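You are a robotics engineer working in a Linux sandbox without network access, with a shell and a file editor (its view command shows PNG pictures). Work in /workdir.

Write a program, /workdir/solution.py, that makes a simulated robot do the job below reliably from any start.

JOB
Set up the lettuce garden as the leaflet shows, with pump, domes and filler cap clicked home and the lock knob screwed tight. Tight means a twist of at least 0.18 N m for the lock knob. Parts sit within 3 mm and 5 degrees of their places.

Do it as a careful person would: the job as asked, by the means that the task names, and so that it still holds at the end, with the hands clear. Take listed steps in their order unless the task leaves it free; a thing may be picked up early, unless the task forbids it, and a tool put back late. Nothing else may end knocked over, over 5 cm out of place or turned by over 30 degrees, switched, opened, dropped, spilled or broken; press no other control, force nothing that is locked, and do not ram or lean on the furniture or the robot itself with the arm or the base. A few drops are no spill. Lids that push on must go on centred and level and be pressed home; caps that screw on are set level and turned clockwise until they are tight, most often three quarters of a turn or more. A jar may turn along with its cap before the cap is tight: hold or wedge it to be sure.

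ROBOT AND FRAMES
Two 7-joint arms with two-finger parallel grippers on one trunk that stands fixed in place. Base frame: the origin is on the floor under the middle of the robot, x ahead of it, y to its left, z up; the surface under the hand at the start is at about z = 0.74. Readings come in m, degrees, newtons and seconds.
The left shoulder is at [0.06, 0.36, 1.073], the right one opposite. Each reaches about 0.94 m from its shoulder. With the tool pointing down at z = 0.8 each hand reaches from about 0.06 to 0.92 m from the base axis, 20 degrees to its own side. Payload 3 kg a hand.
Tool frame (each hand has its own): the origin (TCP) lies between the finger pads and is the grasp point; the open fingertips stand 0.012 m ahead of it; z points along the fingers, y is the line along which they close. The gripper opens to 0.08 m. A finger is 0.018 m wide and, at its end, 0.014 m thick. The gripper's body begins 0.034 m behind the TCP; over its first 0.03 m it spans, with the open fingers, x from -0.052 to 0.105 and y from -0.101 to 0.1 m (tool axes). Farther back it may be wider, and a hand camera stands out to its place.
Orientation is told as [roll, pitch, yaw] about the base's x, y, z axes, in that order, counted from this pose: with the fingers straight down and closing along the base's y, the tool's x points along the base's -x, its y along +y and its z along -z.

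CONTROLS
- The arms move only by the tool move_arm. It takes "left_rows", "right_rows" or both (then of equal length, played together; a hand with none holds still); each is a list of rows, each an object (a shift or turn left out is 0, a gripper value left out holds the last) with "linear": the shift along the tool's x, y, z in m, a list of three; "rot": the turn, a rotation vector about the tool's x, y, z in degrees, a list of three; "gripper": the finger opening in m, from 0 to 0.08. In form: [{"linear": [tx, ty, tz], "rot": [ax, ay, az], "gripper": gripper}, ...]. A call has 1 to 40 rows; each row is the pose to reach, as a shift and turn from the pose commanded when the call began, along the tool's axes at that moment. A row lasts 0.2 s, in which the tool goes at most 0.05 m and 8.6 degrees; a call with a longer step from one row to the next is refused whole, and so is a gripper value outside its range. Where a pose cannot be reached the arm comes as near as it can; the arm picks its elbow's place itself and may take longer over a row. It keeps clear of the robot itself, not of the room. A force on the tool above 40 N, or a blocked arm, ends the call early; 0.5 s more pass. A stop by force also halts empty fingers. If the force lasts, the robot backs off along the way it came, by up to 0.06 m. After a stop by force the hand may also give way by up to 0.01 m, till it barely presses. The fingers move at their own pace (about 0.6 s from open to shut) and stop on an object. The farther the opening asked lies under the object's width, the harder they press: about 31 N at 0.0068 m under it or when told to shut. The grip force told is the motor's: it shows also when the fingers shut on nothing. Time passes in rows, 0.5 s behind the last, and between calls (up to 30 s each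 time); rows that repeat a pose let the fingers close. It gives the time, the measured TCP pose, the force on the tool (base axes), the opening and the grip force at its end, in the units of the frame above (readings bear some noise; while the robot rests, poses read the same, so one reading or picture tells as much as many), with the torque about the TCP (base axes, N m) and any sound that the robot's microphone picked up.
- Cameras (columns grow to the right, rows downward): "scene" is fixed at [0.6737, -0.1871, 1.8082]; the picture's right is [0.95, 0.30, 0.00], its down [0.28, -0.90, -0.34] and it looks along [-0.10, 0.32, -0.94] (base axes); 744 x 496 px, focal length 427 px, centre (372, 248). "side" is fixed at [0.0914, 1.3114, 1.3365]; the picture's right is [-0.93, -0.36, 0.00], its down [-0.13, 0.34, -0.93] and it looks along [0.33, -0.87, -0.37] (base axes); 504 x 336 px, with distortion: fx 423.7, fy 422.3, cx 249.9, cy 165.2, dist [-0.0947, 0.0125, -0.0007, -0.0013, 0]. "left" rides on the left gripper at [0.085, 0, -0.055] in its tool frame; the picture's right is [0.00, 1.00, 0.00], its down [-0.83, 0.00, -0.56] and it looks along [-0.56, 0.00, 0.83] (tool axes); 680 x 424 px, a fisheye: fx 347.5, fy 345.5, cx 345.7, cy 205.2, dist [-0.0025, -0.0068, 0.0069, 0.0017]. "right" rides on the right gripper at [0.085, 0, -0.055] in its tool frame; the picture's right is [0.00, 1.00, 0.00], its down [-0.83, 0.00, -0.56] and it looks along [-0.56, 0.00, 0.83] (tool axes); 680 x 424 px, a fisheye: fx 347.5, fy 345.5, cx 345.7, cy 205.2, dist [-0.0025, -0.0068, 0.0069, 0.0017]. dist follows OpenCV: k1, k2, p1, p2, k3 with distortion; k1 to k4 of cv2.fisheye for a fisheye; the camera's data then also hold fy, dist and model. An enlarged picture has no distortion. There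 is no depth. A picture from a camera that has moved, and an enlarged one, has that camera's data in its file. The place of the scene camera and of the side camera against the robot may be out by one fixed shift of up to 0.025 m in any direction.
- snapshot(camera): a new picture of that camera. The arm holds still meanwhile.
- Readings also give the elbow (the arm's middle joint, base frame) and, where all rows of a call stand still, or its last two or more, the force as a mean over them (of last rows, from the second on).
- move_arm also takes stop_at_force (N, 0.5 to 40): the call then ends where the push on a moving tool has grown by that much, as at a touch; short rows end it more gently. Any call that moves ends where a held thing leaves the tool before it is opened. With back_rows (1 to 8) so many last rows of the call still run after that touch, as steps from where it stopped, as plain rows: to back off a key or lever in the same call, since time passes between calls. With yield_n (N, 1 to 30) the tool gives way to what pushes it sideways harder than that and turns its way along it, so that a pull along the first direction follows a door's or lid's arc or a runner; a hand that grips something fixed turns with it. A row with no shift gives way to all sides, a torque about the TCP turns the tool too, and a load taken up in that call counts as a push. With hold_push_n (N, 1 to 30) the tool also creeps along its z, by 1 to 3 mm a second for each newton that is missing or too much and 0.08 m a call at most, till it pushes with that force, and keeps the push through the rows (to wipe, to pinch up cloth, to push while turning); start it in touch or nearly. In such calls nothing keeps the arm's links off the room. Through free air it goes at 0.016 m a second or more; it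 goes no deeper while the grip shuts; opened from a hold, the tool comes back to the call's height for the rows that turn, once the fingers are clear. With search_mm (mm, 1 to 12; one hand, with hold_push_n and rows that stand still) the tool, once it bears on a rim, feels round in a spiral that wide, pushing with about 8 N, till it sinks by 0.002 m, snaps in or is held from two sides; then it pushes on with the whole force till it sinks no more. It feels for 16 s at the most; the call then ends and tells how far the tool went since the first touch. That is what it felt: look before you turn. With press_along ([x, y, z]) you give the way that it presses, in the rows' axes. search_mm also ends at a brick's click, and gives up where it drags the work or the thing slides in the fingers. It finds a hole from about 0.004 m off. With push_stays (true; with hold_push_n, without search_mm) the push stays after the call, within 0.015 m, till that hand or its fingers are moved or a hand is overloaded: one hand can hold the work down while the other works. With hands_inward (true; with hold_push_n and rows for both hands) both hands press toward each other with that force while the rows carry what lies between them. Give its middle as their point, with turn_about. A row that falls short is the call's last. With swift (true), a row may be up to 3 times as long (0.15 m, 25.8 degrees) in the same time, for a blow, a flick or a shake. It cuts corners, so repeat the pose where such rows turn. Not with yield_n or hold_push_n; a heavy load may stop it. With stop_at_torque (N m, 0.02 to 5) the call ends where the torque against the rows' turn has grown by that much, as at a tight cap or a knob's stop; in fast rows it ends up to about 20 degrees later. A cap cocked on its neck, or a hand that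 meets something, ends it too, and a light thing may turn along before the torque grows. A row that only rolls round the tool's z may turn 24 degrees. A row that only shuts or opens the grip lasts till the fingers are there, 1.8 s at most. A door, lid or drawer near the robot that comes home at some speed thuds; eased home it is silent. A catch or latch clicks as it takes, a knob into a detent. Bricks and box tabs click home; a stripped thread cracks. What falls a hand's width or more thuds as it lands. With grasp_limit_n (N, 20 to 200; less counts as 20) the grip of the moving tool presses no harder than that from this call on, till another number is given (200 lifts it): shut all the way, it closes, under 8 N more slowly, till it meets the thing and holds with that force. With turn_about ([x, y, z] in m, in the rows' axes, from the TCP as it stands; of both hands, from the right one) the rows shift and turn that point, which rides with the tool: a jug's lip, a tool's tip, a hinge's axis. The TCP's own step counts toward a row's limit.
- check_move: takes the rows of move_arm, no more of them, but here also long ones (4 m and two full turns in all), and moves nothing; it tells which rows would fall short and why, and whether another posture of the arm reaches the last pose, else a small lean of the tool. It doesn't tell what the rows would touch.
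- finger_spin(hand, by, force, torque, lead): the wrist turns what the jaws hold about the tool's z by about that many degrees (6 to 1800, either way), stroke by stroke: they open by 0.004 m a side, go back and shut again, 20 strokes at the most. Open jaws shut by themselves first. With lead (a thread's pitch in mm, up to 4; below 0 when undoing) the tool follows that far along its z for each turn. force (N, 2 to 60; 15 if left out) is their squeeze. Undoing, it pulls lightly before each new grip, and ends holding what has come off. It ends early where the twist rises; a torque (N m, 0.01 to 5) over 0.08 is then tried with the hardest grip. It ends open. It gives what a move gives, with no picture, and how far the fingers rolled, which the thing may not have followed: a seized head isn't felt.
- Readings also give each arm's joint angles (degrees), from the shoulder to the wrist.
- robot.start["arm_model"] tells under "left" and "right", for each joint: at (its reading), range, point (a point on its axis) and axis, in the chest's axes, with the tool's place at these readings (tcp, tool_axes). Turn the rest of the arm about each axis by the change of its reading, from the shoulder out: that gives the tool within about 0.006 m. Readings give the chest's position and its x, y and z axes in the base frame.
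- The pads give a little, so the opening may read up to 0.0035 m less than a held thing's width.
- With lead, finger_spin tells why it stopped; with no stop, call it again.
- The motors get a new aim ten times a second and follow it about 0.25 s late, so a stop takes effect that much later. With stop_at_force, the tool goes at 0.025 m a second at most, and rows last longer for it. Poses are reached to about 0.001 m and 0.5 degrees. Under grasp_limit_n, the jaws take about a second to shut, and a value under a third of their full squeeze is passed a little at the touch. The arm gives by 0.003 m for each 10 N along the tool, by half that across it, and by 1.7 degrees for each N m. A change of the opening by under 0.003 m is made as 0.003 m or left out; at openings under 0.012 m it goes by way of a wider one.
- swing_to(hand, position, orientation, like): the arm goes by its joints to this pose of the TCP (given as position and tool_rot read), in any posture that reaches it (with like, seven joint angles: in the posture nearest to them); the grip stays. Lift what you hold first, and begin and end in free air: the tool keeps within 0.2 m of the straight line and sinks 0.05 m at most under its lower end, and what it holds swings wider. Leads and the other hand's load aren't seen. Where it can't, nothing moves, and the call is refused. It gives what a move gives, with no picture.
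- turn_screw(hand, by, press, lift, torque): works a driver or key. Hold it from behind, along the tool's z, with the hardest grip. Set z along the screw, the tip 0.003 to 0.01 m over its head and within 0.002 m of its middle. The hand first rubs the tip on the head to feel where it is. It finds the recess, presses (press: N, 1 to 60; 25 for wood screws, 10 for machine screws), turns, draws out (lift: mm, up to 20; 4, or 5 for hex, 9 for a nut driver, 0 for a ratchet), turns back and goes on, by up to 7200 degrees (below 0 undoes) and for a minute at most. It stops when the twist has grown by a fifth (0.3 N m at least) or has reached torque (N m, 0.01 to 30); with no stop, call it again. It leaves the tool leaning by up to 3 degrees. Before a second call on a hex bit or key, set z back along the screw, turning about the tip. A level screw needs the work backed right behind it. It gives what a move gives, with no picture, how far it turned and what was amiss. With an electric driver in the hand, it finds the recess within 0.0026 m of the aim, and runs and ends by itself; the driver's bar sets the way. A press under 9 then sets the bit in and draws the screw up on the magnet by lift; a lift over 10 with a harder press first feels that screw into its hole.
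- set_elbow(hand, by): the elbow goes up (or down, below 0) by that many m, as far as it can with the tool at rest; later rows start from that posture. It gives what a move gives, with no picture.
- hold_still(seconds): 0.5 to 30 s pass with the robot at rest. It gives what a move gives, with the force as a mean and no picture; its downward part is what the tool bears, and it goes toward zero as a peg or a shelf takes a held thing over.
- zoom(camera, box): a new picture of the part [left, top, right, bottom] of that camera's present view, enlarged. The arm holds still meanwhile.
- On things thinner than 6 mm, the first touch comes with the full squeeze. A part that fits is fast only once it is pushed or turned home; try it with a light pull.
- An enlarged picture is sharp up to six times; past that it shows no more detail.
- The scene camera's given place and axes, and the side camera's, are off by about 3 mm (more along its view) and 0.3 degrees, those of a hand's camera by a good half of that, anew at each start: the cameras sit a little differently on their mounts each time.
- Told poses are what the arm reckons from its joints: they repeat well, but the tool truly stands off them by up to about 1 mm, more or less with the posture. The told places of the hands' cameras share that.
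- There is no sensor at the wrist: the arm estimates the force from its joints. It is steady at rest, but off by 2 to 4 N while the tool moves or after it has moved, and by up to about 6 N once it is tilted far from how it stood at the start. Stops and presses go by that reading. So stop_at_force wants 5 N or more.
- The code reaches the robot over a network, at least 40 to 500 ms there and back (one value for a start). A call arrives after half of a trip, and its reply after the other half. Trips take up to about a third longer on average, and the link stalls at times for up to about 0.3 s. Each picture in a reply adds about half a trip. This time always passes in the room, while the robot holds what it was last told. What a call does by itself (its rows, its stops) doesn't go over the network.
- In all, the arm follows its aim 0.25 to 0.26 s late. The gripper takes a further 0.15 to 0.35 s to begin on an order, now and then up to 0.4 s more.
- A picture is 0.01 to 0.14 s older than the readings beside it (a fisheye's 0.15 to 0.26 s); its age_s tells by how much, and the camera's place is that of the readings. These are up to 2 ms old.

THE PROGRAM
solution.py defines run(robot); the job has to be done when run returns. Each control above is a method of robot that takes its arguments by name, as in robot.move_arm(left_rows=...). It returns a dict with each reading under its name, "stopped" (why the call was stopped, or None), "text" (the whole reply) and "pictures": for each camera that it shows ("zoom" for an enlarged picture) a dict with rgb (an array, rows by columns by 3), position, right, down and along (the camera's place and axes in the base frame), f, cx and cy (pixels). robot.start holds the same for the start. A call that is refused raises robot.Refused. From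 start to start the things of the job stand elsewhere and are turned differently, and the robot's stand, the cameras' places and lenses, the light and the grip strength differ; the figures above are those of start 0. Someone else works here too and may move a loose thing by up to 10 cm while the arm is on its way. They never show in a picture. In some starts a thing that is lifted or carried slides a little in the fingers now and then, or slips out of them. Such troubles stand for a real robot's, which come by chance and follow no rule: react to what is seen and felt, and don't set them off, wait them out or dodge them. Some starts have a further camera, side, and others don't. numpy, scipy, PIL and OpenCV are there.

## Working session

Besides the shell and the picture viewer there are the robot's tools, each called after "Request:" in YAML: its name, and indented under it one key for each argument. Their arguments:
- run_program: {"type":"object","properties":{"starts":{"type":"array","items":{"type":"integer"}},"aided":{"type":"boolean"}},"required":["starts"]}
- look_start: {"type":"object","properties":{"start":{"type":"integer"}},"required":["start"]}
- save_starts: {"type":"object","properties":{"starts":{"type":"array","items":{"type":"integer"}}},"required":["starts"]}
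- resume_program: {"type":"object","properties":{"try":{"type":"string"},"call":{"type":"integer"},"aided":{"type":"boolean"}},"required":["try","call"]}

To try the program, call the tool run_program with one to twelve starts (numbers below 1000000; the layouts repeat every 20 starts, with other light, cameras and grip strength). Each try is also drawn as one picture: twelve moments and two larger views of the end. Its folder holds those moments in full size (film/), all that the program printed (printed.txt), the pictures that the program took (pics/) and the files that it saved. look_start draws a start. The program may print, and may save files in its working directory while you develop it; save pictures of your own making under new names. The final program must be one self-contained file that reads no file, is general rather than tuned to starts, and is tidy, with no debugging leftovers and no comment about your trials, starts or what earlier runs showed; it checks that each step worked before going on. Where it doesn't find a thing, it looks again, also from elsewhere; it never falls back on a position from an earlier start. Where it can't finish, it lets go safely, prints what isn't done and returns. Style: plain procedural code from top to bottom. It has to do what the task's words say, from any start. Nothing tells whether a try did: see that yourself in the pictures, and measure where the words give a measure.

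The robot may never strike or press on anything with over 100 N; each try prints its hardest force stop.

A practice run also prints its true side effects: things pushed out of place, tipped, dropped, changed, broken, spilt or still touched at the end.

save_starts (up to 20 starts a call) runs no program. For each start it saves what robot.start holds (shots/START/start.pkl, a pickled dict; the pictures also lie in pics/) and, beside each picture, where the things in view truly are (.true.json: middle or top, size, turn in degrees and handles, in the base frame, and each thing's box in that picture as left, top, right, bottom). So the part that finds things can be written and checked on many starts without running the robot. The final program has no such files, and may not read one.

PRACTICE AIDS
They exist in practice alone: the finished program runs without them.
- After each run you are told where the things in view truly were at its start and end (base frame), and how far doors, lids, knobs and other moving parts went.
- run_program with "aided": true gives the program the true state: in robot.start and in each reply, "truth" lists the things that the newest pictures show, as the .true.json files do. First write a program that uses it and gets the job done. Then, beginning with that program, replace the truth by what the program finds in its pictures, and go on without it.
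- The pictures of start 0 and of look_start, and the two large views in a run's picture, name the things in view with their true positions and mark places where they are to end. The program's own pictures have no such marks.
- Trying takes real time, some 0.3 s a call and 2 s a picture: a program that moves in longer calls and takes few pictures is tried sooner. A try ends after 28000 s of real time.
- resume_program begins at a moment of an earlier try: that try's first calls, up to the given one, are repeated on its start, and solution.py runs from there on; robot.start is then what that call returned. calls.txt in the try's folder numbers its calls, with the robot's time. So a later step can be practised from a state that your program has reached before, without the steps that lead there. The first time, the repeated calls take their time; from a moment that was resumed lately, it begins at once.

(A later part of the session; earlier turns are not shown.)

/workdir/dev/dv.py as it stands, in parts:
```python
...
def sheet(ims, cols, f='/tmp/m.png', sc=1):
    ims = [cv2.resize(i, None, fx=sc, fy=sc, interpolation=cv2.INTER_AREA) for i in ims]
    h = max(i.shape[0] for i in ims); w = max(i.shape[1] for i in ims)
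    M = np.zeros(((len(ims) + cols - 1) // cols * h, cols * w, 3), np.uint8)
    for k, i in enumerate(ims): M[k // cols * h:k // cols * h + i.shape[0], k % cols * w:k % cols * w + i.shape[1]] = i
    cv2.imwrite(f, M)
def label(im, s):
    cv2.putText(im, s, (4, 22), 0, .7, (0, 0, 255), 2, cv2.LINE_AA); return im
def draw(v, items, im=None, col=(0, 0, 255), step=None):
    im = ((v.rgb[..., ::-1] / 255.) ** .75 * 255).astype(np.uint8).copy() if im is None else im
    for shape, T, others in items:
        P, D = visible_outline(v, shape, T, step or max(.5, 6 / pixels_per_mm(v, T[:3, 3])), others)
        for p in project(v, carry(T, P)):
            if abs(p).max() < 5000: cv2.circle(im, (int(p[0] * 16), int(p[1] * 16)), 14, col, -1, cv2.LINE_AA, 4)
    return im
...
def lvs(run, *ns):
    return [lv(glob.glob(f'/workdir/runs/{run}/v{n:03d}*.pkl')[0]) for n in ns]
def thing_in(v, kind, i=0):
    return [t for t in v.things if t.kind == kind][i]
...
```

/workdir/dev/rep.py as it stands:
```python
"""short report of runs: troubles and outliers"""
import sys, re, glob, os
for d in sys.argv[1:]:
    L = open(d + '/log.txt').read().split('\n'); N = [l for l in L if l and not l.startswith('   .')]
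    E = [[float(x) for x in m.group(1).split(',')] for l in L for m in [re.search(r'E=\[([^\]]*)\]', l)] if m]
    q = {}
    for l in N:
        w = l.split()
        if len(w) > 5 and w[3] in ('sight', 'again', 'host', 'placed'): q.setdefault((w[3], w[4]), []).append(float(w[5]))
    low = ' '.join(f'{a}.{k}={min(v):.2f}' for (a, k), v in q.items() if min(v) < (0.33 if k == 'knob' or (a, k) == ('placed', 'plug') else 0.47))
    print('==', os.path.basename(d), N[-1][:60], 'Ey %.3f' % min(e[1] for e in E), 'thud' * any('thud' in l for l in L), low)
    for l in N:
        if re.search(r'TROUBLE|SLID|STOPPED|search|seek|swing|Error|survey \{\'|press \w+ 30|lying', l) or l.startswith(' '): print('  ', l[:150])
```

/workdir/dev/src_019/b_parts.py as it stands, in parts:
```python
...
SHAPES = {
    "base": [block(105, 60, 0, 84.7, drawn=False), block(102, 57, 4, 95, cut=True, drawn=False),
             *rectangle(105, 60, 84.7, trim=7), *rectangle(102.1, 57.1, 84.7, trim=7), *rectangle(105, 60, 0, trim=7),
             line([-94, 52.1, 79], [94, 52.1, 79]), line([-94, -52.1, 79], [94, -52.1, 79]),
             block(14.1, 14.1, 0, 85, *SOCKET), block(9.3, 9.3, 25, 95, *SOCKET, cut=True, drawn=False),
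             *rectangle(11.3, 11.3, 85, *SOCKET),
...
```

Request:
run_program:
  starts: [66,61,62,63,64,78]
  aided: true

```text
start 66: the program ran to its end; ended at 2229 s after 1279 calls; force stops 0; side effects: none; picture: runs/020_start66/film.png
truly, at the start (base frame, m): garden base middle [0.559, 0.04, 0.782], turned 31.0 degrees; grow deck middle [0.612, 0.365, 0.757], turned -90.0 degrees; water gauge middle [0.575, 0.225, 0.785], turned -90.0 degrees; grow basket middle [0.512, 0.437, 0.771], turned -90.0 degrees; seed plug middle [0.453, 0.437, 0.774], turned -90.0 degrees; grow basket middle [0.512, 0.369, 0.771], turned -90.0 degrees; seed plug middle [0.453, 0.369, 0.774], turned -90.0 degrees; grow basket middle [0.512, 0.301, 0.771], turned -90.0 degrees; seed plug middle [0.453, 0.301, 0.774], turned -90.0 degrees; grow basket middle [0.512, 0.233, 0.771], turned -90.0 degrees; seed plug middle [0.453, 0.233, 0.774], turned -90.0 degrees; lamp post middle [0.656, -0.35, 0.859], turned -86.0 degrees; lamp hood middle [0.6, -0.211, 0.757], turned -86.0 degrees; water pump middle [0.64, 0.225, 0.768], turned -90.0 degrees; grow dome middle [0.458, -0.143, 0.762], turned -86.0 degrees; grow dome middle [0.463, -0.209, 0.762], turned -86.0 degrees
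truly, at the end (base frame, m): garden base middle [0.56, 0.04, 0.782], turned 31.0 degrees; grow deck middle [0.567, 0.029, 0.832], turned 31.0 degrees; water gauge middle [0.548, 0.06, 0.811], turned -119.0 degrees; grow basket middle [0.5, 0.02, 0.812], turned -103.0 degrees; seed plug middle [0.5, 0.021, 0.819], turned -89.0 degrees; grow basket middle [0.528, -0.026, 0.812], turned -105.0 degrees; seed plug middle [0.528, -0.027, 0.819], turned -120.0 degrees; grow basket middle [0.634, 0.038, 0.812], turned -105.0 degrees; seed plug middle [0.635, 0.039, 0.819], turned -119.0 degrees; grow basket middle [0.606, 0.085, 0.812], turned -133.0 degrees; seed plug middle [0.606, 0.084, 0.819], turned -89.0 degrees; lamp post middle [0.529, 0.09, 0.881], turned -59.0 degrees; lamp hood middle [0.557, 0.046, 0.976], turned 31.0 degrees; water pump middle [0.567, 0.028, 0.77], turned -149.0 degrees; grow dome middle [0.606, 0.085, 0.855], turned -119.0 degrees; grow dome middle [0.634, 0.038, 0.855], turned -50.0 degrees
At the cap: the cap was not gripped.
At the hood: the hood does not sit in its place.
At the hood: not found: hood.
At the hood: not found: hood.
At the hood: not found: hood.
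At the hood: not found: hood.
At the hood: not found: hood.
At the hood: not found: hood.
Stopped: the hood could not be set in its place. Not done: hood, knob.

start 61: the program ran to its end; ended at 1377 s after 706 calls; force stops 0; side effects: none; picture: runs/020_start61/film.png
truly, at the start (base frame, m): garden base middle [0.641, 0.156, 0.782], turned -7.0 degrees; grow deck middle [0.717, 0.445, 0.757], turned -87.0 degrees; water gauge middle [0.688, 0.304, 0.785], turned -87.0 degrees; grow basket middle [0.613, 0.512, 0.771], turned -87.0 degrees; seed plug middle [0.554, 0.508, 0.774], turned -87.0 degrees; grow basket middle [0.617, 0.444, 0.771], turned -87.0 degrees; seed plug middle [0.558, 0.44, 0.774], turned -87.0 degrees; grow basket middle [0.62, 0.376, 0.771], turned -87.0 degrees; seed plug middle [0.562, 0.372, 0.774], turned -87.0 degrees; grow basket middle [0.624, 0.308, 0.771], turned -87.0 degrees; seed plug middle [0.566, 0.304, 0.774], turned -87.0 degrees; lamp post middle [0.755, -0.273, 0.859], turned -93.0 degrees; lamp hood middle [0.717, -0.129, 0.757], turned -93.0 degrees; water pump middle [0.753, 0.307, 0.768], turned -87.0 degrees; grow dome middle [0.719, 0.031, 0.758], turned -104.0 degrees; grow dome middle [0.582, -0.109, 0.762], turned -93.0 degrees
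truly, at the end (base frame, m): garden base middle [0.641, 0.156, 0.782], turned -7.0 degrees; grow deck middle [0.64, 0.141, 0.832], turned -7.0 degrees; water gauge middle [0.645, 0.177, 0.811], turned -35.0 degrees; grow basket middle [0.699, 0.107, 0.812], turned -170.0 degrees; seed plug middle [0.706, 0.159, 0.819], turned -94.0 degrees; grow basket middle [0.583, 0.175, 0.812], turned -61.0 degrees; seed plug middle [0.699, 0.106, 0.819], turned -66.0 degrees; grow basket middle [0.576, 0.121, 0.812], turned -50.0 degrees; seed plug middle [0.575, 0.121, 0.819], turned -69.0 degrees; grow basket middle [0.706, 0.16, 0.812], turned -139.0 degrees; seed plug middle [0.584, 0.176, 0.819], turned -65.0 degrees; lamp post middle [0.649, 0.214, 0.881], turned -97.0 degrees; lamp hood middle [0.642, 0.162, 0.978], turned -8.0 degrees; water pump middle [0.639, 0.142, 0.77], turned -8.0 degrees; grow dome middle [0.706, 0.16, 0.855], turned -142.0 degrees; grow dome middle [0.583, 0.175, 0.855], turned -102.0 degrees
At the dome: the dome is not where it was.
At the knob: the hood is not where it was.
The lettuce garden is set up.

start 62: the program ran to its end; ended at 1080 s after 631 calls; force stops 0; side effects: none; picture: runs/020_start62/film.png
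truly, at the start (base frame, m): garden base middle [0.48, -0.009, 0.782], turned -3.0 degrees; grow deck middle [0.612, 0.265, 0.757], turned -90.0 degrees; water gauge middle [0.575, 0.125, 0.785], turned -90.0 degrees; grow basket middle [0.512, 0.337, 0.771], turned -90.0 degrees; seed plug middle [0.453, 0.337, 0.774], turned -90.0 degrees; grow basket middle [0.512, 0.269, 0.771], turned -90.0 degrees; seed plug middle [0.453, 0.269, 0.774], turned -90.0 degrees; grow basket middle [0.512, 0.201, 0.771], turned -90.0 degrees; seed plug middle [0.453, 0.201, 0.774], turned -90.0 degrees; grow basket middle [0.512, 0.133, 0.771], turned -90.0 degrees; seed plug middle [0.453, 0.133, 0.774], turned -90.0 degrees; lamp post middle [0.653, -0.432, 0.859], turned -81.0 degrees; lamp hood middle [0.585, -0.299, 0.757], turned -81.0 degrees; water pump middle [0.64, 0.125, 0.768], turned -90.0 degrees; grow dome middle [0.411, -0.133, 0.758], turned 44.0 degrees; grow dome middle [0.449, -0.308, 0.762], turned -81.0 degrees
truly, at the end (base frame, m): garden base middle [0.479, -0.009, 0.782], turned -3.0 degrees; grow deck middle [0.479, -0.022, 0.832], turned -3.0 degrees; water gauge middle [0.482, 0.014, 0.811], turned -153.0 degrees; grow basket middle [0.416, -0.045, 0.812], turned -67.0 degrees; seed plug middle [0.416, -0.044, 0.819], turned -63.0 degrees; grow basket middle [0.419, 0.009, 0.812], turned -49.0 degrees; seed plug middle [0.419, 0.009, 0.819], turned -64.0 degrees; grow basket middle [0.54, -0.053, 0.812], turned -47.0 degrees; seed plug middle [0.539, -0.054, 0.819], turned -92.0 degrees; grow basket middle [0.543, 0.002, 0.812], turned -48.0 degrees; seed plug middle [0.543, 0.002, 0.819], turned -32.0 degrees; lamp post middle [0.483, 0.05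, 0.881], turned -93.0 degrees; lamp hood middle [0.48, -0.002, 0.978], turned -4.0 degrees; water pump middle [0.478, -0.023, 0.77], turned -1.0 degrees; grow dome middle [0.543, 0.002, 0.855], turned 44.0 degrees; grow dome middle [0.419, 0.009, 0.855], turned -57.0 degrees
The lettuce garden is set up.

start 63: the program ran to its end; ended at 1180 s after 632 calls; force stops 0; side effects: none; picture: runs/020_start63/film.png
truly, at the start (base frame, m): garden base middle [0.634, 0.02, 0.782], turned 169.0 degrees; grow deck middle [0.712, 0.315, 0.757], turned -90.0 degrees; water gauge middle [0.675, 0.175, 0.785], turned -90.0 degrees; grow basket middle [0.612, 0.387, 0.771], turned -90.0 degrees; seed plug middle [0.553, 0.387, 0.774], turned -90.0 degrees; grow basket middle [0.612, 0.319, 0.771], turned -90.0 degrees; seed plug middle [0.553, 0.319, 0.774], turned -90.0 degrees; grow basket middle [0.612, 0.251, 0.771], turned -90.0 degrees; seed plug middle [0.553, 0.251, 0.774], turned -90.0 degrees; grow basket middle [0.612, 0.183, 0.771], turned -90.0 degrees; seed plug middle [0.553, 0.183, 0.774], turned -90.0 degrees; lamp post middle [0.73, -0.447, 0.859], turned -95.0 degrees; lamp hood middle [0.697, -0.302, 0.757], turned -95.0 degrees; water pump middle [0.74, 0.175, 0.768], turned -90.0 degrees; grow dome middle [0.535, -0.117, 0.758], turned -31.0 degrees; grow dome middle [0.563, -0.277, 0.762], turned -95.0 degrees
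truly, at the end (base frame, m): garden base middle [0.634, 0.02, 0.782], turned 169.0 degrees; grow deck middle [0.637, 0.033, 0.832], turned 169.0 degrees; water gauge middle [0.631, -0.003, 0.811], turned -41.0 degrees; grow basket middle [0.704, 0.048, 0.812], turned -69.0 degrees; seed plug middle [0.705, 0.048, 0.819], turned -116.0 degrees; grow basket middle [0.694, -0.004, 0.812], turned -145.0 degrees; seed plug middle [0.695, -0.003, 0.819], turned -98.0 degrees; grow basket middle [0.581, 0.073, 0.812], turned -57.0 degrees; seed plug middle [0.582, 0.073, 0.819], turned -116.0 degrees; grow basket middle [0.572, 0.019, 0.812], turned -57.0 degrees; seed plug middle [0.573, 0.019, 0.819], turned -56.0 degrees; lamp post middle [0.622, -0.038, 0.881], turned -101.0 degrees; lamp hood middle [0.633, 0.014, 0.978], turned 168.0 degrees; water pump middle [0.637, 0.034, 0.77], turned -11.0 degrees; grow dome middle [0.572, 0.019, 0.855], turned -28.0 degrees; grow dome middle [0.581, 0.073, 0.855], turned -76.0 degrees
The lettuce garden is set up.

start 64: the program ran to its end; ended at 1331 s after 673 calls; force stops 0; side effects: none; picture: runs/020_start64/film.png
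truly, at the start (base frame, m): garden base middle [0.59, -0.006, 0.782], turned -93.0 degrees; grow deck middle [0.612, 0.315, 0.757], turned -90.0 degrees; water gauge middle [0.575, 0.175, 0.785], turned -90.0 degrees; grow basket middle [0.512, 0.387, 0.771], turned -90.0 degrees; seed plug middle [0.453, 0.387, 0.774], turned -90.0 degrees; grow basket middle [0.512, 0.319, 0.771], turned -90.0 degrees; seed plug middle [0.453, 0.319, 0.774], turned -90.0 degrees; grow basket middle [0.512, 0.251, 0.771], turned -90.0 degrees; seed plug middle [0.453, 0.251, 0.774], turned -90.0 degrees; grow basket middle [0.512, 0.183, 0.771], turned -90.0 degrees; seed plug middle [0.453, 0.183, 0.774], turned -90.0 degrees; lamp post middle [0.637, -0.41, 0.859], turned -85.0 degrees; lamp hood middle [0.577, -0.273, 0.757], turned -85.0 degrees; water pump middle [0.64, 0.175, 0.768], turned -90.0 degrees; grow dome middle [0.449, -0.092, 0.758], turned 159.0 degrees; grow dome middle [0.44, -0.274, 0.762], turned -85.0 degrees
truly, at the end (base frame, m): garden base middle [0.59, -0.006, 0.782], turned -93.0 degrees; grow deck middle [0.577, -0.006, 0.832], turned -93.0 degrees; water gauge middle [0.613, -0.009, 0.811], turned -93.0 degrees; grow basket middle [0.554, 0.058, 0.812], turned -48.0 degrees; seed plug middle [0.554, 0.058, 0.819], turned -63.0 degrees; grow basket middle [0.608, 0.054, 0.812], turned -48.0 degrees; seed plug middle [0.609, 0.054, 0.819], turned -64.0 degrees; grow basket middle [0.547, -0.067, 0.812], turned -34.0 degrees; seed plug middle [0.547, -0.068, 0.819], turned -63.0 degrees; grow basket middle [0.601, -0.069, 0.812], turned -63.0 degrees; seed plug middle [0.602, -0.069, 0.819], turned -93.0 degrees; lamp post middle [0.649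, -0.009, 0.881], turned -93.0 degrees; lamp hood middle [0.597, -0.006, 0.978], turned -94.0 degrees; water pump middle [0.576, -0.005, 0.77], turned -93.0 degrees; grow dome middle [0.601, -0.069, 0.855], turned 156.0 degrees; grow dome middle [0.547, -0.067, 0.855], turned -68.0 degrees
At the gauge: the gauge is not where it was.
At the plug: the plug is not where it was.
The lettuce garden is set up.

start 78: the program ran to its end; ended at 2365 s after 1254 calls; force stops 0; side effects: none; picture: runs/020_start78/film.png
truly, at the start (base frame, m): garden base middle [0.566, 0.137, 0.782], turned 103.0 degrees; grow deck middle [0.602, 0.453, 0.757], turned -89.0 degrees; water gauge middle [0.566, 0.312, 0.785], turned -89.0 degrees; grow basket middle [0.501, 0.524, 0.771], turned -89.0 degrees; seed plug middle [0.442, 0.523, 0.774], turned -89.0 degrees; grow basket middle [0.502, 0.456, 0.771], turned -89.0 degrees; seed plug middle [0.443, 0.455, 0.774], turned -89.0 degrees; grow basket middle [0.502, 0.388, 0.771], turned -89.0 degrees; seed plug middle [0.443, 0.387, 0.774], turned -89.0 degrees; grow basket middle [0.503, 0.32, 0.771], turned -89.0 degrees; seed plug middle [0.444, 0.319, 0.774], turned -89.0 degrees; lamp post middle [0.65, -0.269, 0.859], turned -90.0 degrees; lamp hood middle [0.605, -0.126, 0.757], turned -90.0 degrees; water pump middle [0.631, 0.313, 0.768], turned -89.0 degrees; grow dome middle [0.422, 0.052, 0.758], turned -86.0 degrees; grow dome middle [0.469, -0.113, 0.762], turned -90.0 degrees
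truly, at the end (base frame, m): garden base middle [0.566, 0.137, 0.782], turned 103.0 degrees; grow deck middle [0.58, 0.14, 0.832], turned 103.0 degrees; water gauge middle [0.545, 0.132, 0.811], turned -92.0 degrees; grow basket middle [0.541, 0.193, 0.812], turned -93.0 degrees; seed plug middle [0.54, 0.194, 0.819], turned -91.0 degrees; grow basket middle [0.593, 0.207, 0.812], turned -122.0 degrees; seed plug middle [0.593, 0.207, 0.819], turned -61.0 degrees; grow basket middle [0.621, 0.085, 0.812], turned -118.0 degrees; seed plug middle [0.622, 0.086, 0.819], turned -59.0 degrees; grow basket middle [0.569, 0.074, 0.812], turned -45.0 degrees; seed plug middle [0.569, 0.075, 0.819], turned -88.0 degrees; lamp post middle [0.507, 0.124, 0.88], turned -77.0 degrees; lamp hood middle [0.605, -0.126, 0.757], turned -90.0 degrees; water pump middle [0.58, 0.14, 0.77], turned -77.0 degrees; grow dome middle [0.621, 0.085, 0.855], turned -87.0 degrees; grow dome middle [0.593, 0.207, 0.855], turned -123.0 degrees
At the basket: the basket is not where it was.
At the post: the post does not sit in its place.
At the post: not found: post.
At the post: not found: post.
At the post: not found: post.
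At the post: not found: post.
At the post: not found: post.
At the post: not found: post.
Stopped: the post could not be set in its place. Not done: post, hood, knob.
```

```bash
cd /workdir; python dev/rep.py runs/020* | uniq | cut -c1-170; grep -h "placed \(post\|hood\|deck\)" runs/020*/log.txt | cut -c1-170
```

```text
== 020_start61 #706 v144 c102 real 919 calls 706 Ey -0.400  again.plug=0.46 sight.dome=0.05 host.hood=0.45
   #192 v43 c63 hold SLID gauge 0.76 0.882 [ 0.09  0.1  -0.1 ] [-0.2  -1.61 -0.  ] err [0.6 2.8 0.1] yaw 0 tilt 0
   #499 v108 c88 TROUBLE dome the dome is not where it was
   #510 v110 c88 seek dome 2 0.689 [ 17.27 -81.4    0.06] err -
   #670 v139 c99 TROUBLE knob the hood is not where it was
   #682 v141 c100 seek hood 2 0.602 [-1.62 -2.88  0.08] err [-0.9 -1.1 10.1] yaw -0 tilt 3
== 020_start62 #631 v133 c93 real 791 calls 631 Ey -0.401  again.dome=0.39 placed.hood=0.44
   #613 v131 c91 hold SLID knob 0.35 0.608 [-0.67 -0.04  3.09] [ 0.29 -0.13  0.  ] err -
== 020_start63 #632 v133 c95 real 816 calls 632 Ey -0.399  
   #109 v25 c55 hold SLID deck 0.327 0.877 [-0.73  0.48  4.59] [0.15 0.52 0.06] err [ 0.7 -0.2  0.1] yaw 0 tilt 0
   #464 v103 c83 entry dome STOPPED [0.01 0.16 1.97]
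   #621 v133 c95 entry knob STOPPED [-0.21 -0.56  4.  ]
== 020_start64 #673 v141 c100 real 883 calls 673 Ey -0.398  again.gauge=0.41 again.plug=0.35 placed.hood=0.24
   #164 v38 c62 hold SLID cap 0.409 0.858 [-0.55  0.11  2.57] [-0.02  1.27 -0.  ] err -
   #185 v42 c63 TROUBLE gauge the gauge is not where it was
   #197 v44 c63 seek gauge 2 0.563 [-0.07 -0.17  0.71] err [ 0.7  0.1 -0. ] yaw 0 tilt 0
   #413 v93 c84 TROUBLE plug the plug is not where it was
   #425 v95 c84 seek plug 2 0.637 [ 0.93 -0.38 -0.18] err [ 0.3 -0.1 -0. ] yaw 0 tilt 0
   #547 v118 c93 hold SLID dome 0.649 0.804 [-1.87  0.04  3.86] [-0.06  2.86 -0.  ] err [ 1.4 -0.4 -3.7] yaw 0 tilt 0
== 020_start66 #1279 v304 c278 real 1.36e+03 calls 1279 Ey -0.402  placed.hood=0.16
   #158 v37 c56 TROUBLE cap the cap was not gripped
   #170 v39 c56 seek cap 2 0.745 [-0.13 -2.24  1.73] err -
   #621 v132 c92 TROUBLE hood the hood does not sit in its place
   #685 v148 c109 survey {'hood': 1} base:0.79 deck:0.93 post:0.67 cap:0.86 gauge:0.67 pump:0.85 basket:0.84 basket:0.83 basket:0.81 basket:0.79 plug:0.7
   #715 v156 c119 survey {'hood': 1} base:0.79 deck:0.93 post:0.67 cap:0.86 gauge:0.67 pump:0.85 basket:0.84 basket:0.83 basket:0.81 basket:0.79 plug:0.7
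   #745 v164 c132 survey {'hood': 1} base:0.79 deck:0.93 post:0.67 cap:0.86 gauge:0.67 pump:0.85 basket:0.84 basket:0.83 basket:0.81 basket:0.79 plug:0.7
   #745 v164 c132 TROUBLE hood not found: hood
   #791 v176 c138 survey {'hood': 1} base:0.79 deck:0.93 post:0.67 cap:0.86 gauge:0.67 pump:0.85 basket:0.84 basket:0.83 basket:0.81 basket:0.79 plug:0.7
   #821 v184 c146 survey {'hood': 1} base:0.79 deck:0.93 post:0.67 cap:0.86 gauge:0.67 pump:0.85 basket:0.84 basket:0.83 basket:0.81 basket:0.79 plug:0.7
   #851 v192 c160 survey {'hood': 1} base:0.79 deck:0.93 post:0.67 cap:0.86 gauge:0.67 pump:0.85 basket:0.84 basket:0.83 basket:0.81 basket:0.79 plug:0.7
   #851 v192 c160 TROUBLE hood not found: hood
   #897 v204 c165 survey {'hood': 1} base:0.79 deck:0.93 post:0.67 cap:0.86 gauge:0.67 pump:0.85 basket:0.84 basket:0.83 basket:0.81 basket:0.79 plug:0.7
   #927 v212 c176 survey {'hood': 1} base:0.79 deck:0.93 post:0.67 cap:0.86 gauge:0.67 pump:0.85 basket:0.84 basket:0.83 basket:0.81 basket:0.79 plug:0.7
   #957 v220 c190 survey {'hood': 1} base:0.79 deck:0.93 post:0.67 cap:0.86 gauge:0.67 pump:0.85 basket:0.84 basket:0.83 basket:0.81 basket:0.79 plug:0.7
   #957 v220 c190 TROUBLE hood not found: hood
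   #1003 v232 c195 survey {'hood': 1} base:0.79 deck:0.93 post:0.67 cap:0.86 gauge:0.67 pump:0.85 basket:0.84 basket:0.83 basket:0.81 basket:0.79 plug:0.
   #1033 v240 c206 survey {'hood': 1} base:0.79 deck:0.93 post:0.67 cap:0.86 gauge:0.67 pump:0.85 basket:0.84 basket:0.83 basket:0.81 basket:0.79 plug:0.
   #1063 v248 c219 survey {'hood': 1} base:0.79 deck:0.93 post:0.67 cap:0.86 gauge:0.67 pump:0.85 basket:0.84 basket:0.83 basket:0.81 basket:0.79 plug:0.
   #1063 v248 c219 TROUBLE hood not found: hood
   #1109 v260 c225 survey {'hood': 1} base:0.79 deck:0.93 post:0.67 cap:0.86 gauge:0.67 pump:0.85 basket:0.84 basket:0.83 basket:0.81 basket:0.79 plug:0.
   #1139 v268 c236 survey {'hood': 1} base:0.79 deck:0.93 post:0.67 cap:0.86 gauge:0.67 pump:0.85 basket:0.84 basket:0.83 basket:0.81 basket:0.79 plug:0.
   #1169 v276 c250 survey {'hood': 1} base:0.79 deck:0.93 post:0.67 cap:0.86 gauge:0.67 pump:0.85 basket:0.84 basket:0.83 basket:0.81 basket:0.79 plug:0.
   #1169 v276 c250 TROUBLE hood not found: hood
   #1215 v288 c255 survey {'hood': 1} base:0.79 deck:0.93 post:0.67 cap:0.86 gauge:0.67 pump:0.85 basket:0.84 basket:0.83 basket:0.81 basket:0.79 plug:0.
   #1245 v296 c263 survey {'hood': 1} base:0.79 deck:0.93 post:0.67 cap:0.86 gauge:0.67 pump:0.85 basket:0.84 basket:0.83 basket:0.81 basket:0.79 plug:0.
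   #1275 v304 c278 survey {'hood': 1} base:0.79 deck:0.93 post:0.67 cap:0.86 gauge:0.67 pump:0.85 basket:0.84 basket:0.83 basket:0.81 basket:0.79 plug:0.
   #1275 v304 c278 TROUBLE hood not found: hood
== 020_start78 #1254 v298 c566 real 1.67e+03 calls 1254 Ey -0.400  again.basket=0.35 again.plug=0.44 placed.post=0.14
   #216 v49 c59 TROUBLE basket the basket is not where it was
   #228 v51 c60 seek basket 2 0.795 [ 0.71 -0.12 -0.97] err [ 1.7 -1.1  0. ] yaw 0 tilt 0
   #536 v115 c84 entry dome STOPPED [0.15 0.51 2.12]
   #560 v119 c85 entry dome STOPPED [-0.05 -0.57  1.88]
   #597 v126 c87 TROUBLE post the post does not sit in its place
   #660 v142 c125 survey {'post': 1} base:0.79 deck:0.94 cap:0.82 gauge:0.77 pump:0.79 basket:0.79 basket:0.77 basket:0.75 basket:0.66 plug:0.79 plug:0.7
   #690 v150 c148 survey {'post': 1} base:0.79 deck:0.94 cap:0.82 gauge:0.77 pump:0.79 basket:0.79 basket:0.77 basket:0.75 basket:0.66 plug:0.79 plug:0.7
   #720 v158 c184 survey {'post': 1} base:0.79 deck:0.94 cap:0.82 gauge:0.77 pump:0.79 basket:0.79 basket:0.77 basket:0.75 basket:0.66 plug:0.79 plug:0.7
   #720 v158 c184 TROUBLE post not found: post
   #766 v170 c202 survey {'post': 1} base:0.79 deck:0.94 cap:0.82 gauge:0.77 pump:0.79 basket:0.79 basket:0.77 basket:0.75 basket:0.66 plug:0.79 plug:0.7
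   #796 v178 c226 survey {'post': 1} base:0.79 deck:0.94 cap:0.82 gauge:0.77 pump:0.79 basket:0.79 basket:0.77 basket:0.75 basket:0.66 plug:0.79 plug:0.7
   #826 v186 c261 survey {'post': 1} base:0.79 deck:0.94 cap:0.82 gauge:0.77 pump:0.79 basket:0.79 basket:0.77 basket:0.75 basket:0.66 plug:0.79 plug:0.7
   #826 v186 c261 TROUBLE post not found: post
   #872 v198 c278 survey {'post': 1} base:0.79 deck:0.94 cap:0.82 gauge:0.77 pump:0.79 basket:0.79 basket:0.77 basket:0.75 basket:0.66 plug:0.79 plug:0.7
   #902 v206 c303 survey {'post': 1} base:0.79 deck:0.94 cap:0.82 gauge:0.77 pump:0.79 basket:0.79 basket:0.77 basket:0.75 basket:0.66 plug:0.79 plug:0.7
   #932 v214 c340 survey {'post': 1} base:0.79 deck:0.94 cap:0.82 gauge:0.77 pump:0.79 basket:0.79 basket:0.77 basket:0.75 basket:0.66 plug:0.79 plug:0.7
   #932 v214 c340 TROUBLE post not found: post
   #978 v226 c356 survey {'post': 1} base:0.79 deck:0.94 cap:0.82 gauge:0.77 pump:0.79 basket:0.79 basket:0.77 basket:0.75 basket:0.66 plug:0.79 plug:0.7
   #1008 v234 c381 survey {'post': 1} base:0.79 deck:0.94 cap:0.82 gauge:0.77 pump:0.79 basket:0.79 basket:0.77 basket:0.75 basket:0.66 plug:0.79 plug:0.
   #1038 v242 c418 survey {'post': 1} base:0.79 deck:0.94 cap:0.82 gauge:0.77 pump:0.79 basket:0.79 basket:0.77 basket:0.75 basket:0.66 plug:0.79 plug:0.
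   #1038 v242 c418 TROUBLE post not found: post
   #1084 v254 c434 survey {'post': 1} base:0.79 deck:0.94 cap:0.82 gauge:0.77 pump:0.79 basket:0.79 basket:0.77 basket:0.75 basket:0.66 plug:0.79 plug:0.
   #1114 v262 c456 survey {'post': 1} base:0.79 deck:0.94 cap:0.82 gauge:0.77 pump:0.79 basket:0.79 basket:0.77 basket:0.75 basket:0.66 plug:0.79 plug:0.
   #1144 v270 c493 survey {'post': 1} base:0.79 deck:0.94 cap:0.82 gauge:0.77 pump:0.79 basket:0.79 basket:0.77 basket:0.75 basket:0.66 plug:0.79 plug:0.
   #1144 v270 c493 TROUBLE post not found: post
   #1190 v282 c508 survey {'post': 1} base:0.79 deck:0.94 cap:0.82 gauge:0.77 pump:0.79 basket:0.79 basket:0.77 basket:0.75 basket:0.66 plug:0.79 plug:0.
   #1220 v290 c531 survey {'post': 1} base:0.79 deck:0.94 cap:0.82 gauge:0.77 pump:0.79 basket:0.79 basket:0.77 basket:0.75 basket:0.66 plug:0.79 plug:0.
   #1250 v298 c566 survey {'post': 1} base:0.79 deck:0.94 cap:0.82 gauge:0.77 pump:0.79 basket:0.79 basket:0.77 basket:0.75 basket:0.66 plug:0.79 plug:0.
   #1250 v298 c566 TROUBLE post not found: post
#126 v30 c60 placed deck 0.913 [ 0.18 -0.06  0.54] 0.273 [0.91 0.41] err [-0.4 -0.3 -0.1] yaw -0 tilt 0
#595 v125 c93 placed post 0.695 [-0.9   1.12  0.42] 0.316 [0.15 0.7  0.25 0.13 0.22] err [-0.9 -0.6 -0.3] yaw 0 tilt 0
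#626 v131 c96 placed hood 0.501 [ 0.29 -1.02  3.01] 3.03 [0.5  0.18 0.2  0.25 0.2 ] err [0.4 2.8 7. ] yaw 0 tilt 3
#126 v30 c54 placed deck 0.887 [-0.19 -0.    0.24] 0.172 [0.89 0.31] err [ 0.1  0.3 -0. ] yaw 0 tilt 0
#569 v122 c88 placed post 0.786 [-0.05 -0.07 -1.13] 0.127 [0.79 0.7  0.66 0.61 0.61] err [-0.4 -0.  -0.3] yaw 1 tilt 0
#598 v128 c91 placed hood 0.437 [-0.41 -0.93  0.39] 2.03 [0.44 0.18 0.12 0.16 0.17] err [1.2 3.2 6.8] yaw -1 tilt 3
#126 v30 c57 placed deck 0.837 [ 0.38 -0.53 -0.08] 0.273 [0.84 0.66] err [-0.2  1.   0. ] yaw 0 tilt 0
#570 v122 c89 placed post 0.683 [-0.07  0.26  1.1 ] 0.0771 [0.68 0.62 0.61 0.58 0.55] err [ 1.4 -0.5 -0.2] yaw 0 tilt 0
#599 v128 c93 placed hood 0.901 [0.59 1.15 2.21] 3.55 [0.9  0.21 0.2  0.23 0.17] err [ 0.5 -1.5  7. ] yaw 0 tilt 3
#126 v30 c60 placed deck 0.759 [ 0.67 -0.44  0.35] 0.152 [0.76 0.34] err [-0.1  0.9 -0.2] yaw 0 tilt 0
#611 v130 c96 placed post 0.799 [-0.14 -0.26  0.32] 0.132 [0.8  0.68 0.65 0.61 0.61] err [ 0.1  0.3 -0.5] yaw -0 tilt 0
#640 v136 c99 placed hood 0.244 [-1.05  0.29  1.21] 0.25 [0.24 0.24 0.18 0.2  0.12] err [ 2.7 -1.   6.9] yaw -0 tilt 3
#126 v30 c54 placed deck 0.884 [ 0.57 -0.01 -0.1 ] 0.265 [0.88 0.35] err [-0.2  0.8 -0.4] yaw 0 tilt 0
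#592 v126 c90 placed post 0.745 [ 0.04  0.08 -0.31] 0.0855 [0.74 0.64 0.6  0.56 0.55] err [ 1.   0.1 -0.4] yaw -0 tilt 0
#621 v132 c92 placed hood 0.157 [ 0.77 -0.96  0.48] 0.938 [0.16 0.18 0.15 0.13 0.12] err [-1.9  1.9  6.9] yaw 1 tilt 3
#126 v30 c53 placed deck 0.878 [0.3303, -0.5444, 1.0036] 0.181 [0.88 0.88] err [-0.5 -0.9  0.2] yaw -0 tilt 0
#597 v126 c87 placed post 0.138 [-0.29 -0.76  0.48] 0.278 [0.14 0.1  0.09 0.09 0.09] err [ 2.3 -2.6 -0.5] yaw 0 tilt 0
```

```bash
cd /workdir; grep -v '^   \.' runs/020_start78/log.txt | grep -E '^#5[6-9]' | cut -c1-170; grep -E '^   \.(58[6-9]|59[0-3]) ' runs/020_start78/log.txt | sed -E 's/E=.*STOP/STOP/' | cut -c1-230; echo; grep -E '^(   \.|#)(1[45][0-9]) ' runs/020_start66/log.txt | tail -13 | sed -E 's/E=.*STOP/STOP/' | cut -c1-260;  cat > /tmp/a.py <<'E'
exec(open('/workdir/dev/dv.py').read())
ims=[]
for v in lvs('020_start78',123,124,125,126):
    b=thing_in(v,'base'); p=thing_in(v,'post')
    im=draw(v,[(SHAPES['base'],b.pose,())] if 'host' in v.name else [(SHAPES['post'],p.pose,())])
    ims.append(label(cv2.resize(im,(500,500)),v.name))
for v in lvs('020_start66',36,37):
    ims.append(label(cv2.resize(draw(v,[(SHAPES['cap'],thing_in(v,'cap').pose,())]),(500,500)),v.name))
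sheet(ims,3)
E
OMP_NUM_THREADS=1 python /tmp/a.py
```

```text
#560 v119 c85 entry dome STOPPED [-0.05 -0.57  1.88]
#561 v119 c85 press dome 20 [ 0.35 -0.57  0.58] heard: snap
#563 v119 c85 way post hand=right yaw=0 lean=0 turn=270 effort=29.8
#570 v120 c85 sight post 0.817 0.817 [-7.82  1.15 -0.06] err [ 1.4  0.4 -0.1] yaw -0 tilt 0
#574 v121 c85 again post 0.753 [ 0.02 -0.05 -0.14] err [ 1.4  0.3 -0.2] yaw -0 tilt 0
#576 v121 c85 gripped post 0.0177 [-0.56 -0.33 -0.9 ]
#582 v122 c86 hold kept post 0.762 0.754 [ 0.02 -0.37  0.17] [ 0.18  0.   -0.04] err [ 0.7 -1.3 -0.2] yaw -0 tilt 1
#586 v124 c87 host base 0.494 [ 0.96 -0.4  -0.36] 0.0842 err [ 1.7 -1.7 -0.4] yaw 0 tilt 0
#589 v124 c87 entry post  [ 0.08 -0.11 55.4 ]
#590 v124 c87 slide post  [-0.62  0.39  0.4 ]
#591 v124 c87 press post 10 [-0.12  0.79  0.4 ] 
#597 v126 c87 placed post 0.138 [-0.29 -0.76  0.48] 0.278 [0.14 0.1  0.09 0.09 0.09] err [ 2.3 -2.6 -0.5] yaw 0 tilt 0
#597 v126 c87 TROUBLE post the post does not sit in its place
   .587 t=979.8 move_arm {'right_rows': 1} p=[0.5087, 0.1216, 1.0384] r=[0.2, -0.1, 12.9] F=[-0.8, 1.1, 0.5] M=[-0.13, -0.03, 0.27] w=0.0177 g=30.3 STOP=None | 
   .588 t=981.8 move_arm {'right_rows': 6, 'stop_at_force': 8} p=[0.5088, 0.1216, 1.0255] r=[0.1, -0.1, 13.4] F=[-0.9, 0.1, -0.8] M=[0.02, -0.02, 0.36] w=0.0177 g=29.9 STOP=None | 
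   .589 t=984.2 move_arm {'right_rows': 8, 'stop_at_force': 6} p=[0.5088, 0.1215, 1.0182] r=[0.6, -0.1, 13.4] F=[-0.9, 1.4, 2.2] M=[0.21, 0.08, 0.36] w=0.0177 g=30.0 STOP=None | 
   .590 t=989.2 move_arm {'right_rows': 21, 'stop_at_force': 8} p=[0.5081, 0.122, 0.9632] r=[0.3, -0.2, 13.4] F=[1.0, 3.1, 0.6] M=[0.1, 0.18, 0.26] w=0.0177 g=30.1 STOP=None | 
   .591 t=991.6 move_arm {'right_rows': 8, 'hold_push_n': 10} p=[0.5086, 0.1224, 0.9632] r=[0.2, 0.0, 13.3] F=[0.0, 1.6, 9.0] M=[0.12, 0.27, 0.29] w=0.0177 g=29.7 STOP=None | 
   .592 t=994.1 move_arm {'right_rows': 1} p=[0.5085, 0.1224, 0.9632] r=[0.2, 0.0, 13.3] F=[1.3, 0.3, -1.4] M=[-0.08, 0.13, 0.3] w=0.0245 g=0.1 STOP=None | 

   .146 t=262.2 swing_to {'hand': 'right', 'position': [0.576298971763387, 0.023341516372132234, 0.9896790261942295], 'like': [36.589669312593095, 20.80916544975267, 0.0, 102.56365215623502, 0.0, 56.62718239401232, -113.41033068740691], 'orientation': [0.0, 0.
#148 v35 c56 calibrated right 0.75 [ 0.55 -0.06  0.57] err [ 0.4 -0.2 -0.3] yaw 0 tilt 0
   .149 t=268.4 swing_to {'hand': 'right', 'position': [0.5317377420282905, -0.35950845057303127, 0.9892], 'like': [0.07181550288349521, -6.510975209612411, 0.0, 139.24471592358717, 0.0, 47.26625928602527, -14.92818453326391], 'orientation': [4.36839360765603e
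   .150 t=270.4 move_arm {'right_rows': 6} p=[0.5317, -0.3598, 0.8328] r=[-0.2, 0.4, 15.2] F=[0.1, 0.0, -0.3] M=[-0.04, -0.07, 0.08] w=0.0799 g=0.1 STOP=None | 
#152 v36 c56 sight cap 0.808 0.808 [ 0.37  0.93 -1.31] err -
   .153 t=274.0 move_arm {'right_rows': 4} p=[0.5317, -0.3591, 0.8061] r=[0.1, 0.0, 14.7] F=[0.7, 0.5, 0.0] M=[-0.13, 0.01, -0.04] w=0.0302 g=0.0 STOP=None | 
   .154 t=276.6 move_arm {'right_rows': 9, 'stop_at_force': 8} p=[0.5324, -0.3582, 0.7723] r=[0.1, 0.0, 14.7] F=[0.7, 0.0, 2.4] M=[-0.02, -0.1, 0.08] w=0.0302 g=0.0 STOP=None | 
#156 v37 c56 again cap 0.794 [ 0.27  0.04 -0.57] err -
   .157 t=280.7 move_arm {'right_rows': 6, 'stop_at_force': 6} p=[0.5322, -0.3584, 0.765] r=[0.1, 0.0, 15.2] F=[-0.1, 0.3, 2.2] M=[-0.07, -0.16, 0.15] w=0.0302 g=0.1 STOP=None | 
   .158 t=282.1 move_arm {'right_rows': 1, 'grasp_limit_n': 50} p=[0.5323, -0.3584, 0.765] r=[0.1, 0.0, 15.2] F=[0.0, 0.2, 2.2] M=[-0.07, -0.15, 0.16] w=0.0273 g=33.2 STOP=None | 
#158 v37 c56 gripped cap 0.0273 [-0.15 -0.16 -0.58]
#158 v37 c56 TROUBLE cap the cap was not gripped
   .159 t=283.1 move_arm {'left_rows': 1} p=[0.3797, 0.4197, 1.1297] r=[0.0, -0.1, -0.2] F=[-0.4, -0.3, -0.1] M=[0.14, 0.09, 0.09] w=0.0797 g=0.0 STOP=None | 
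```

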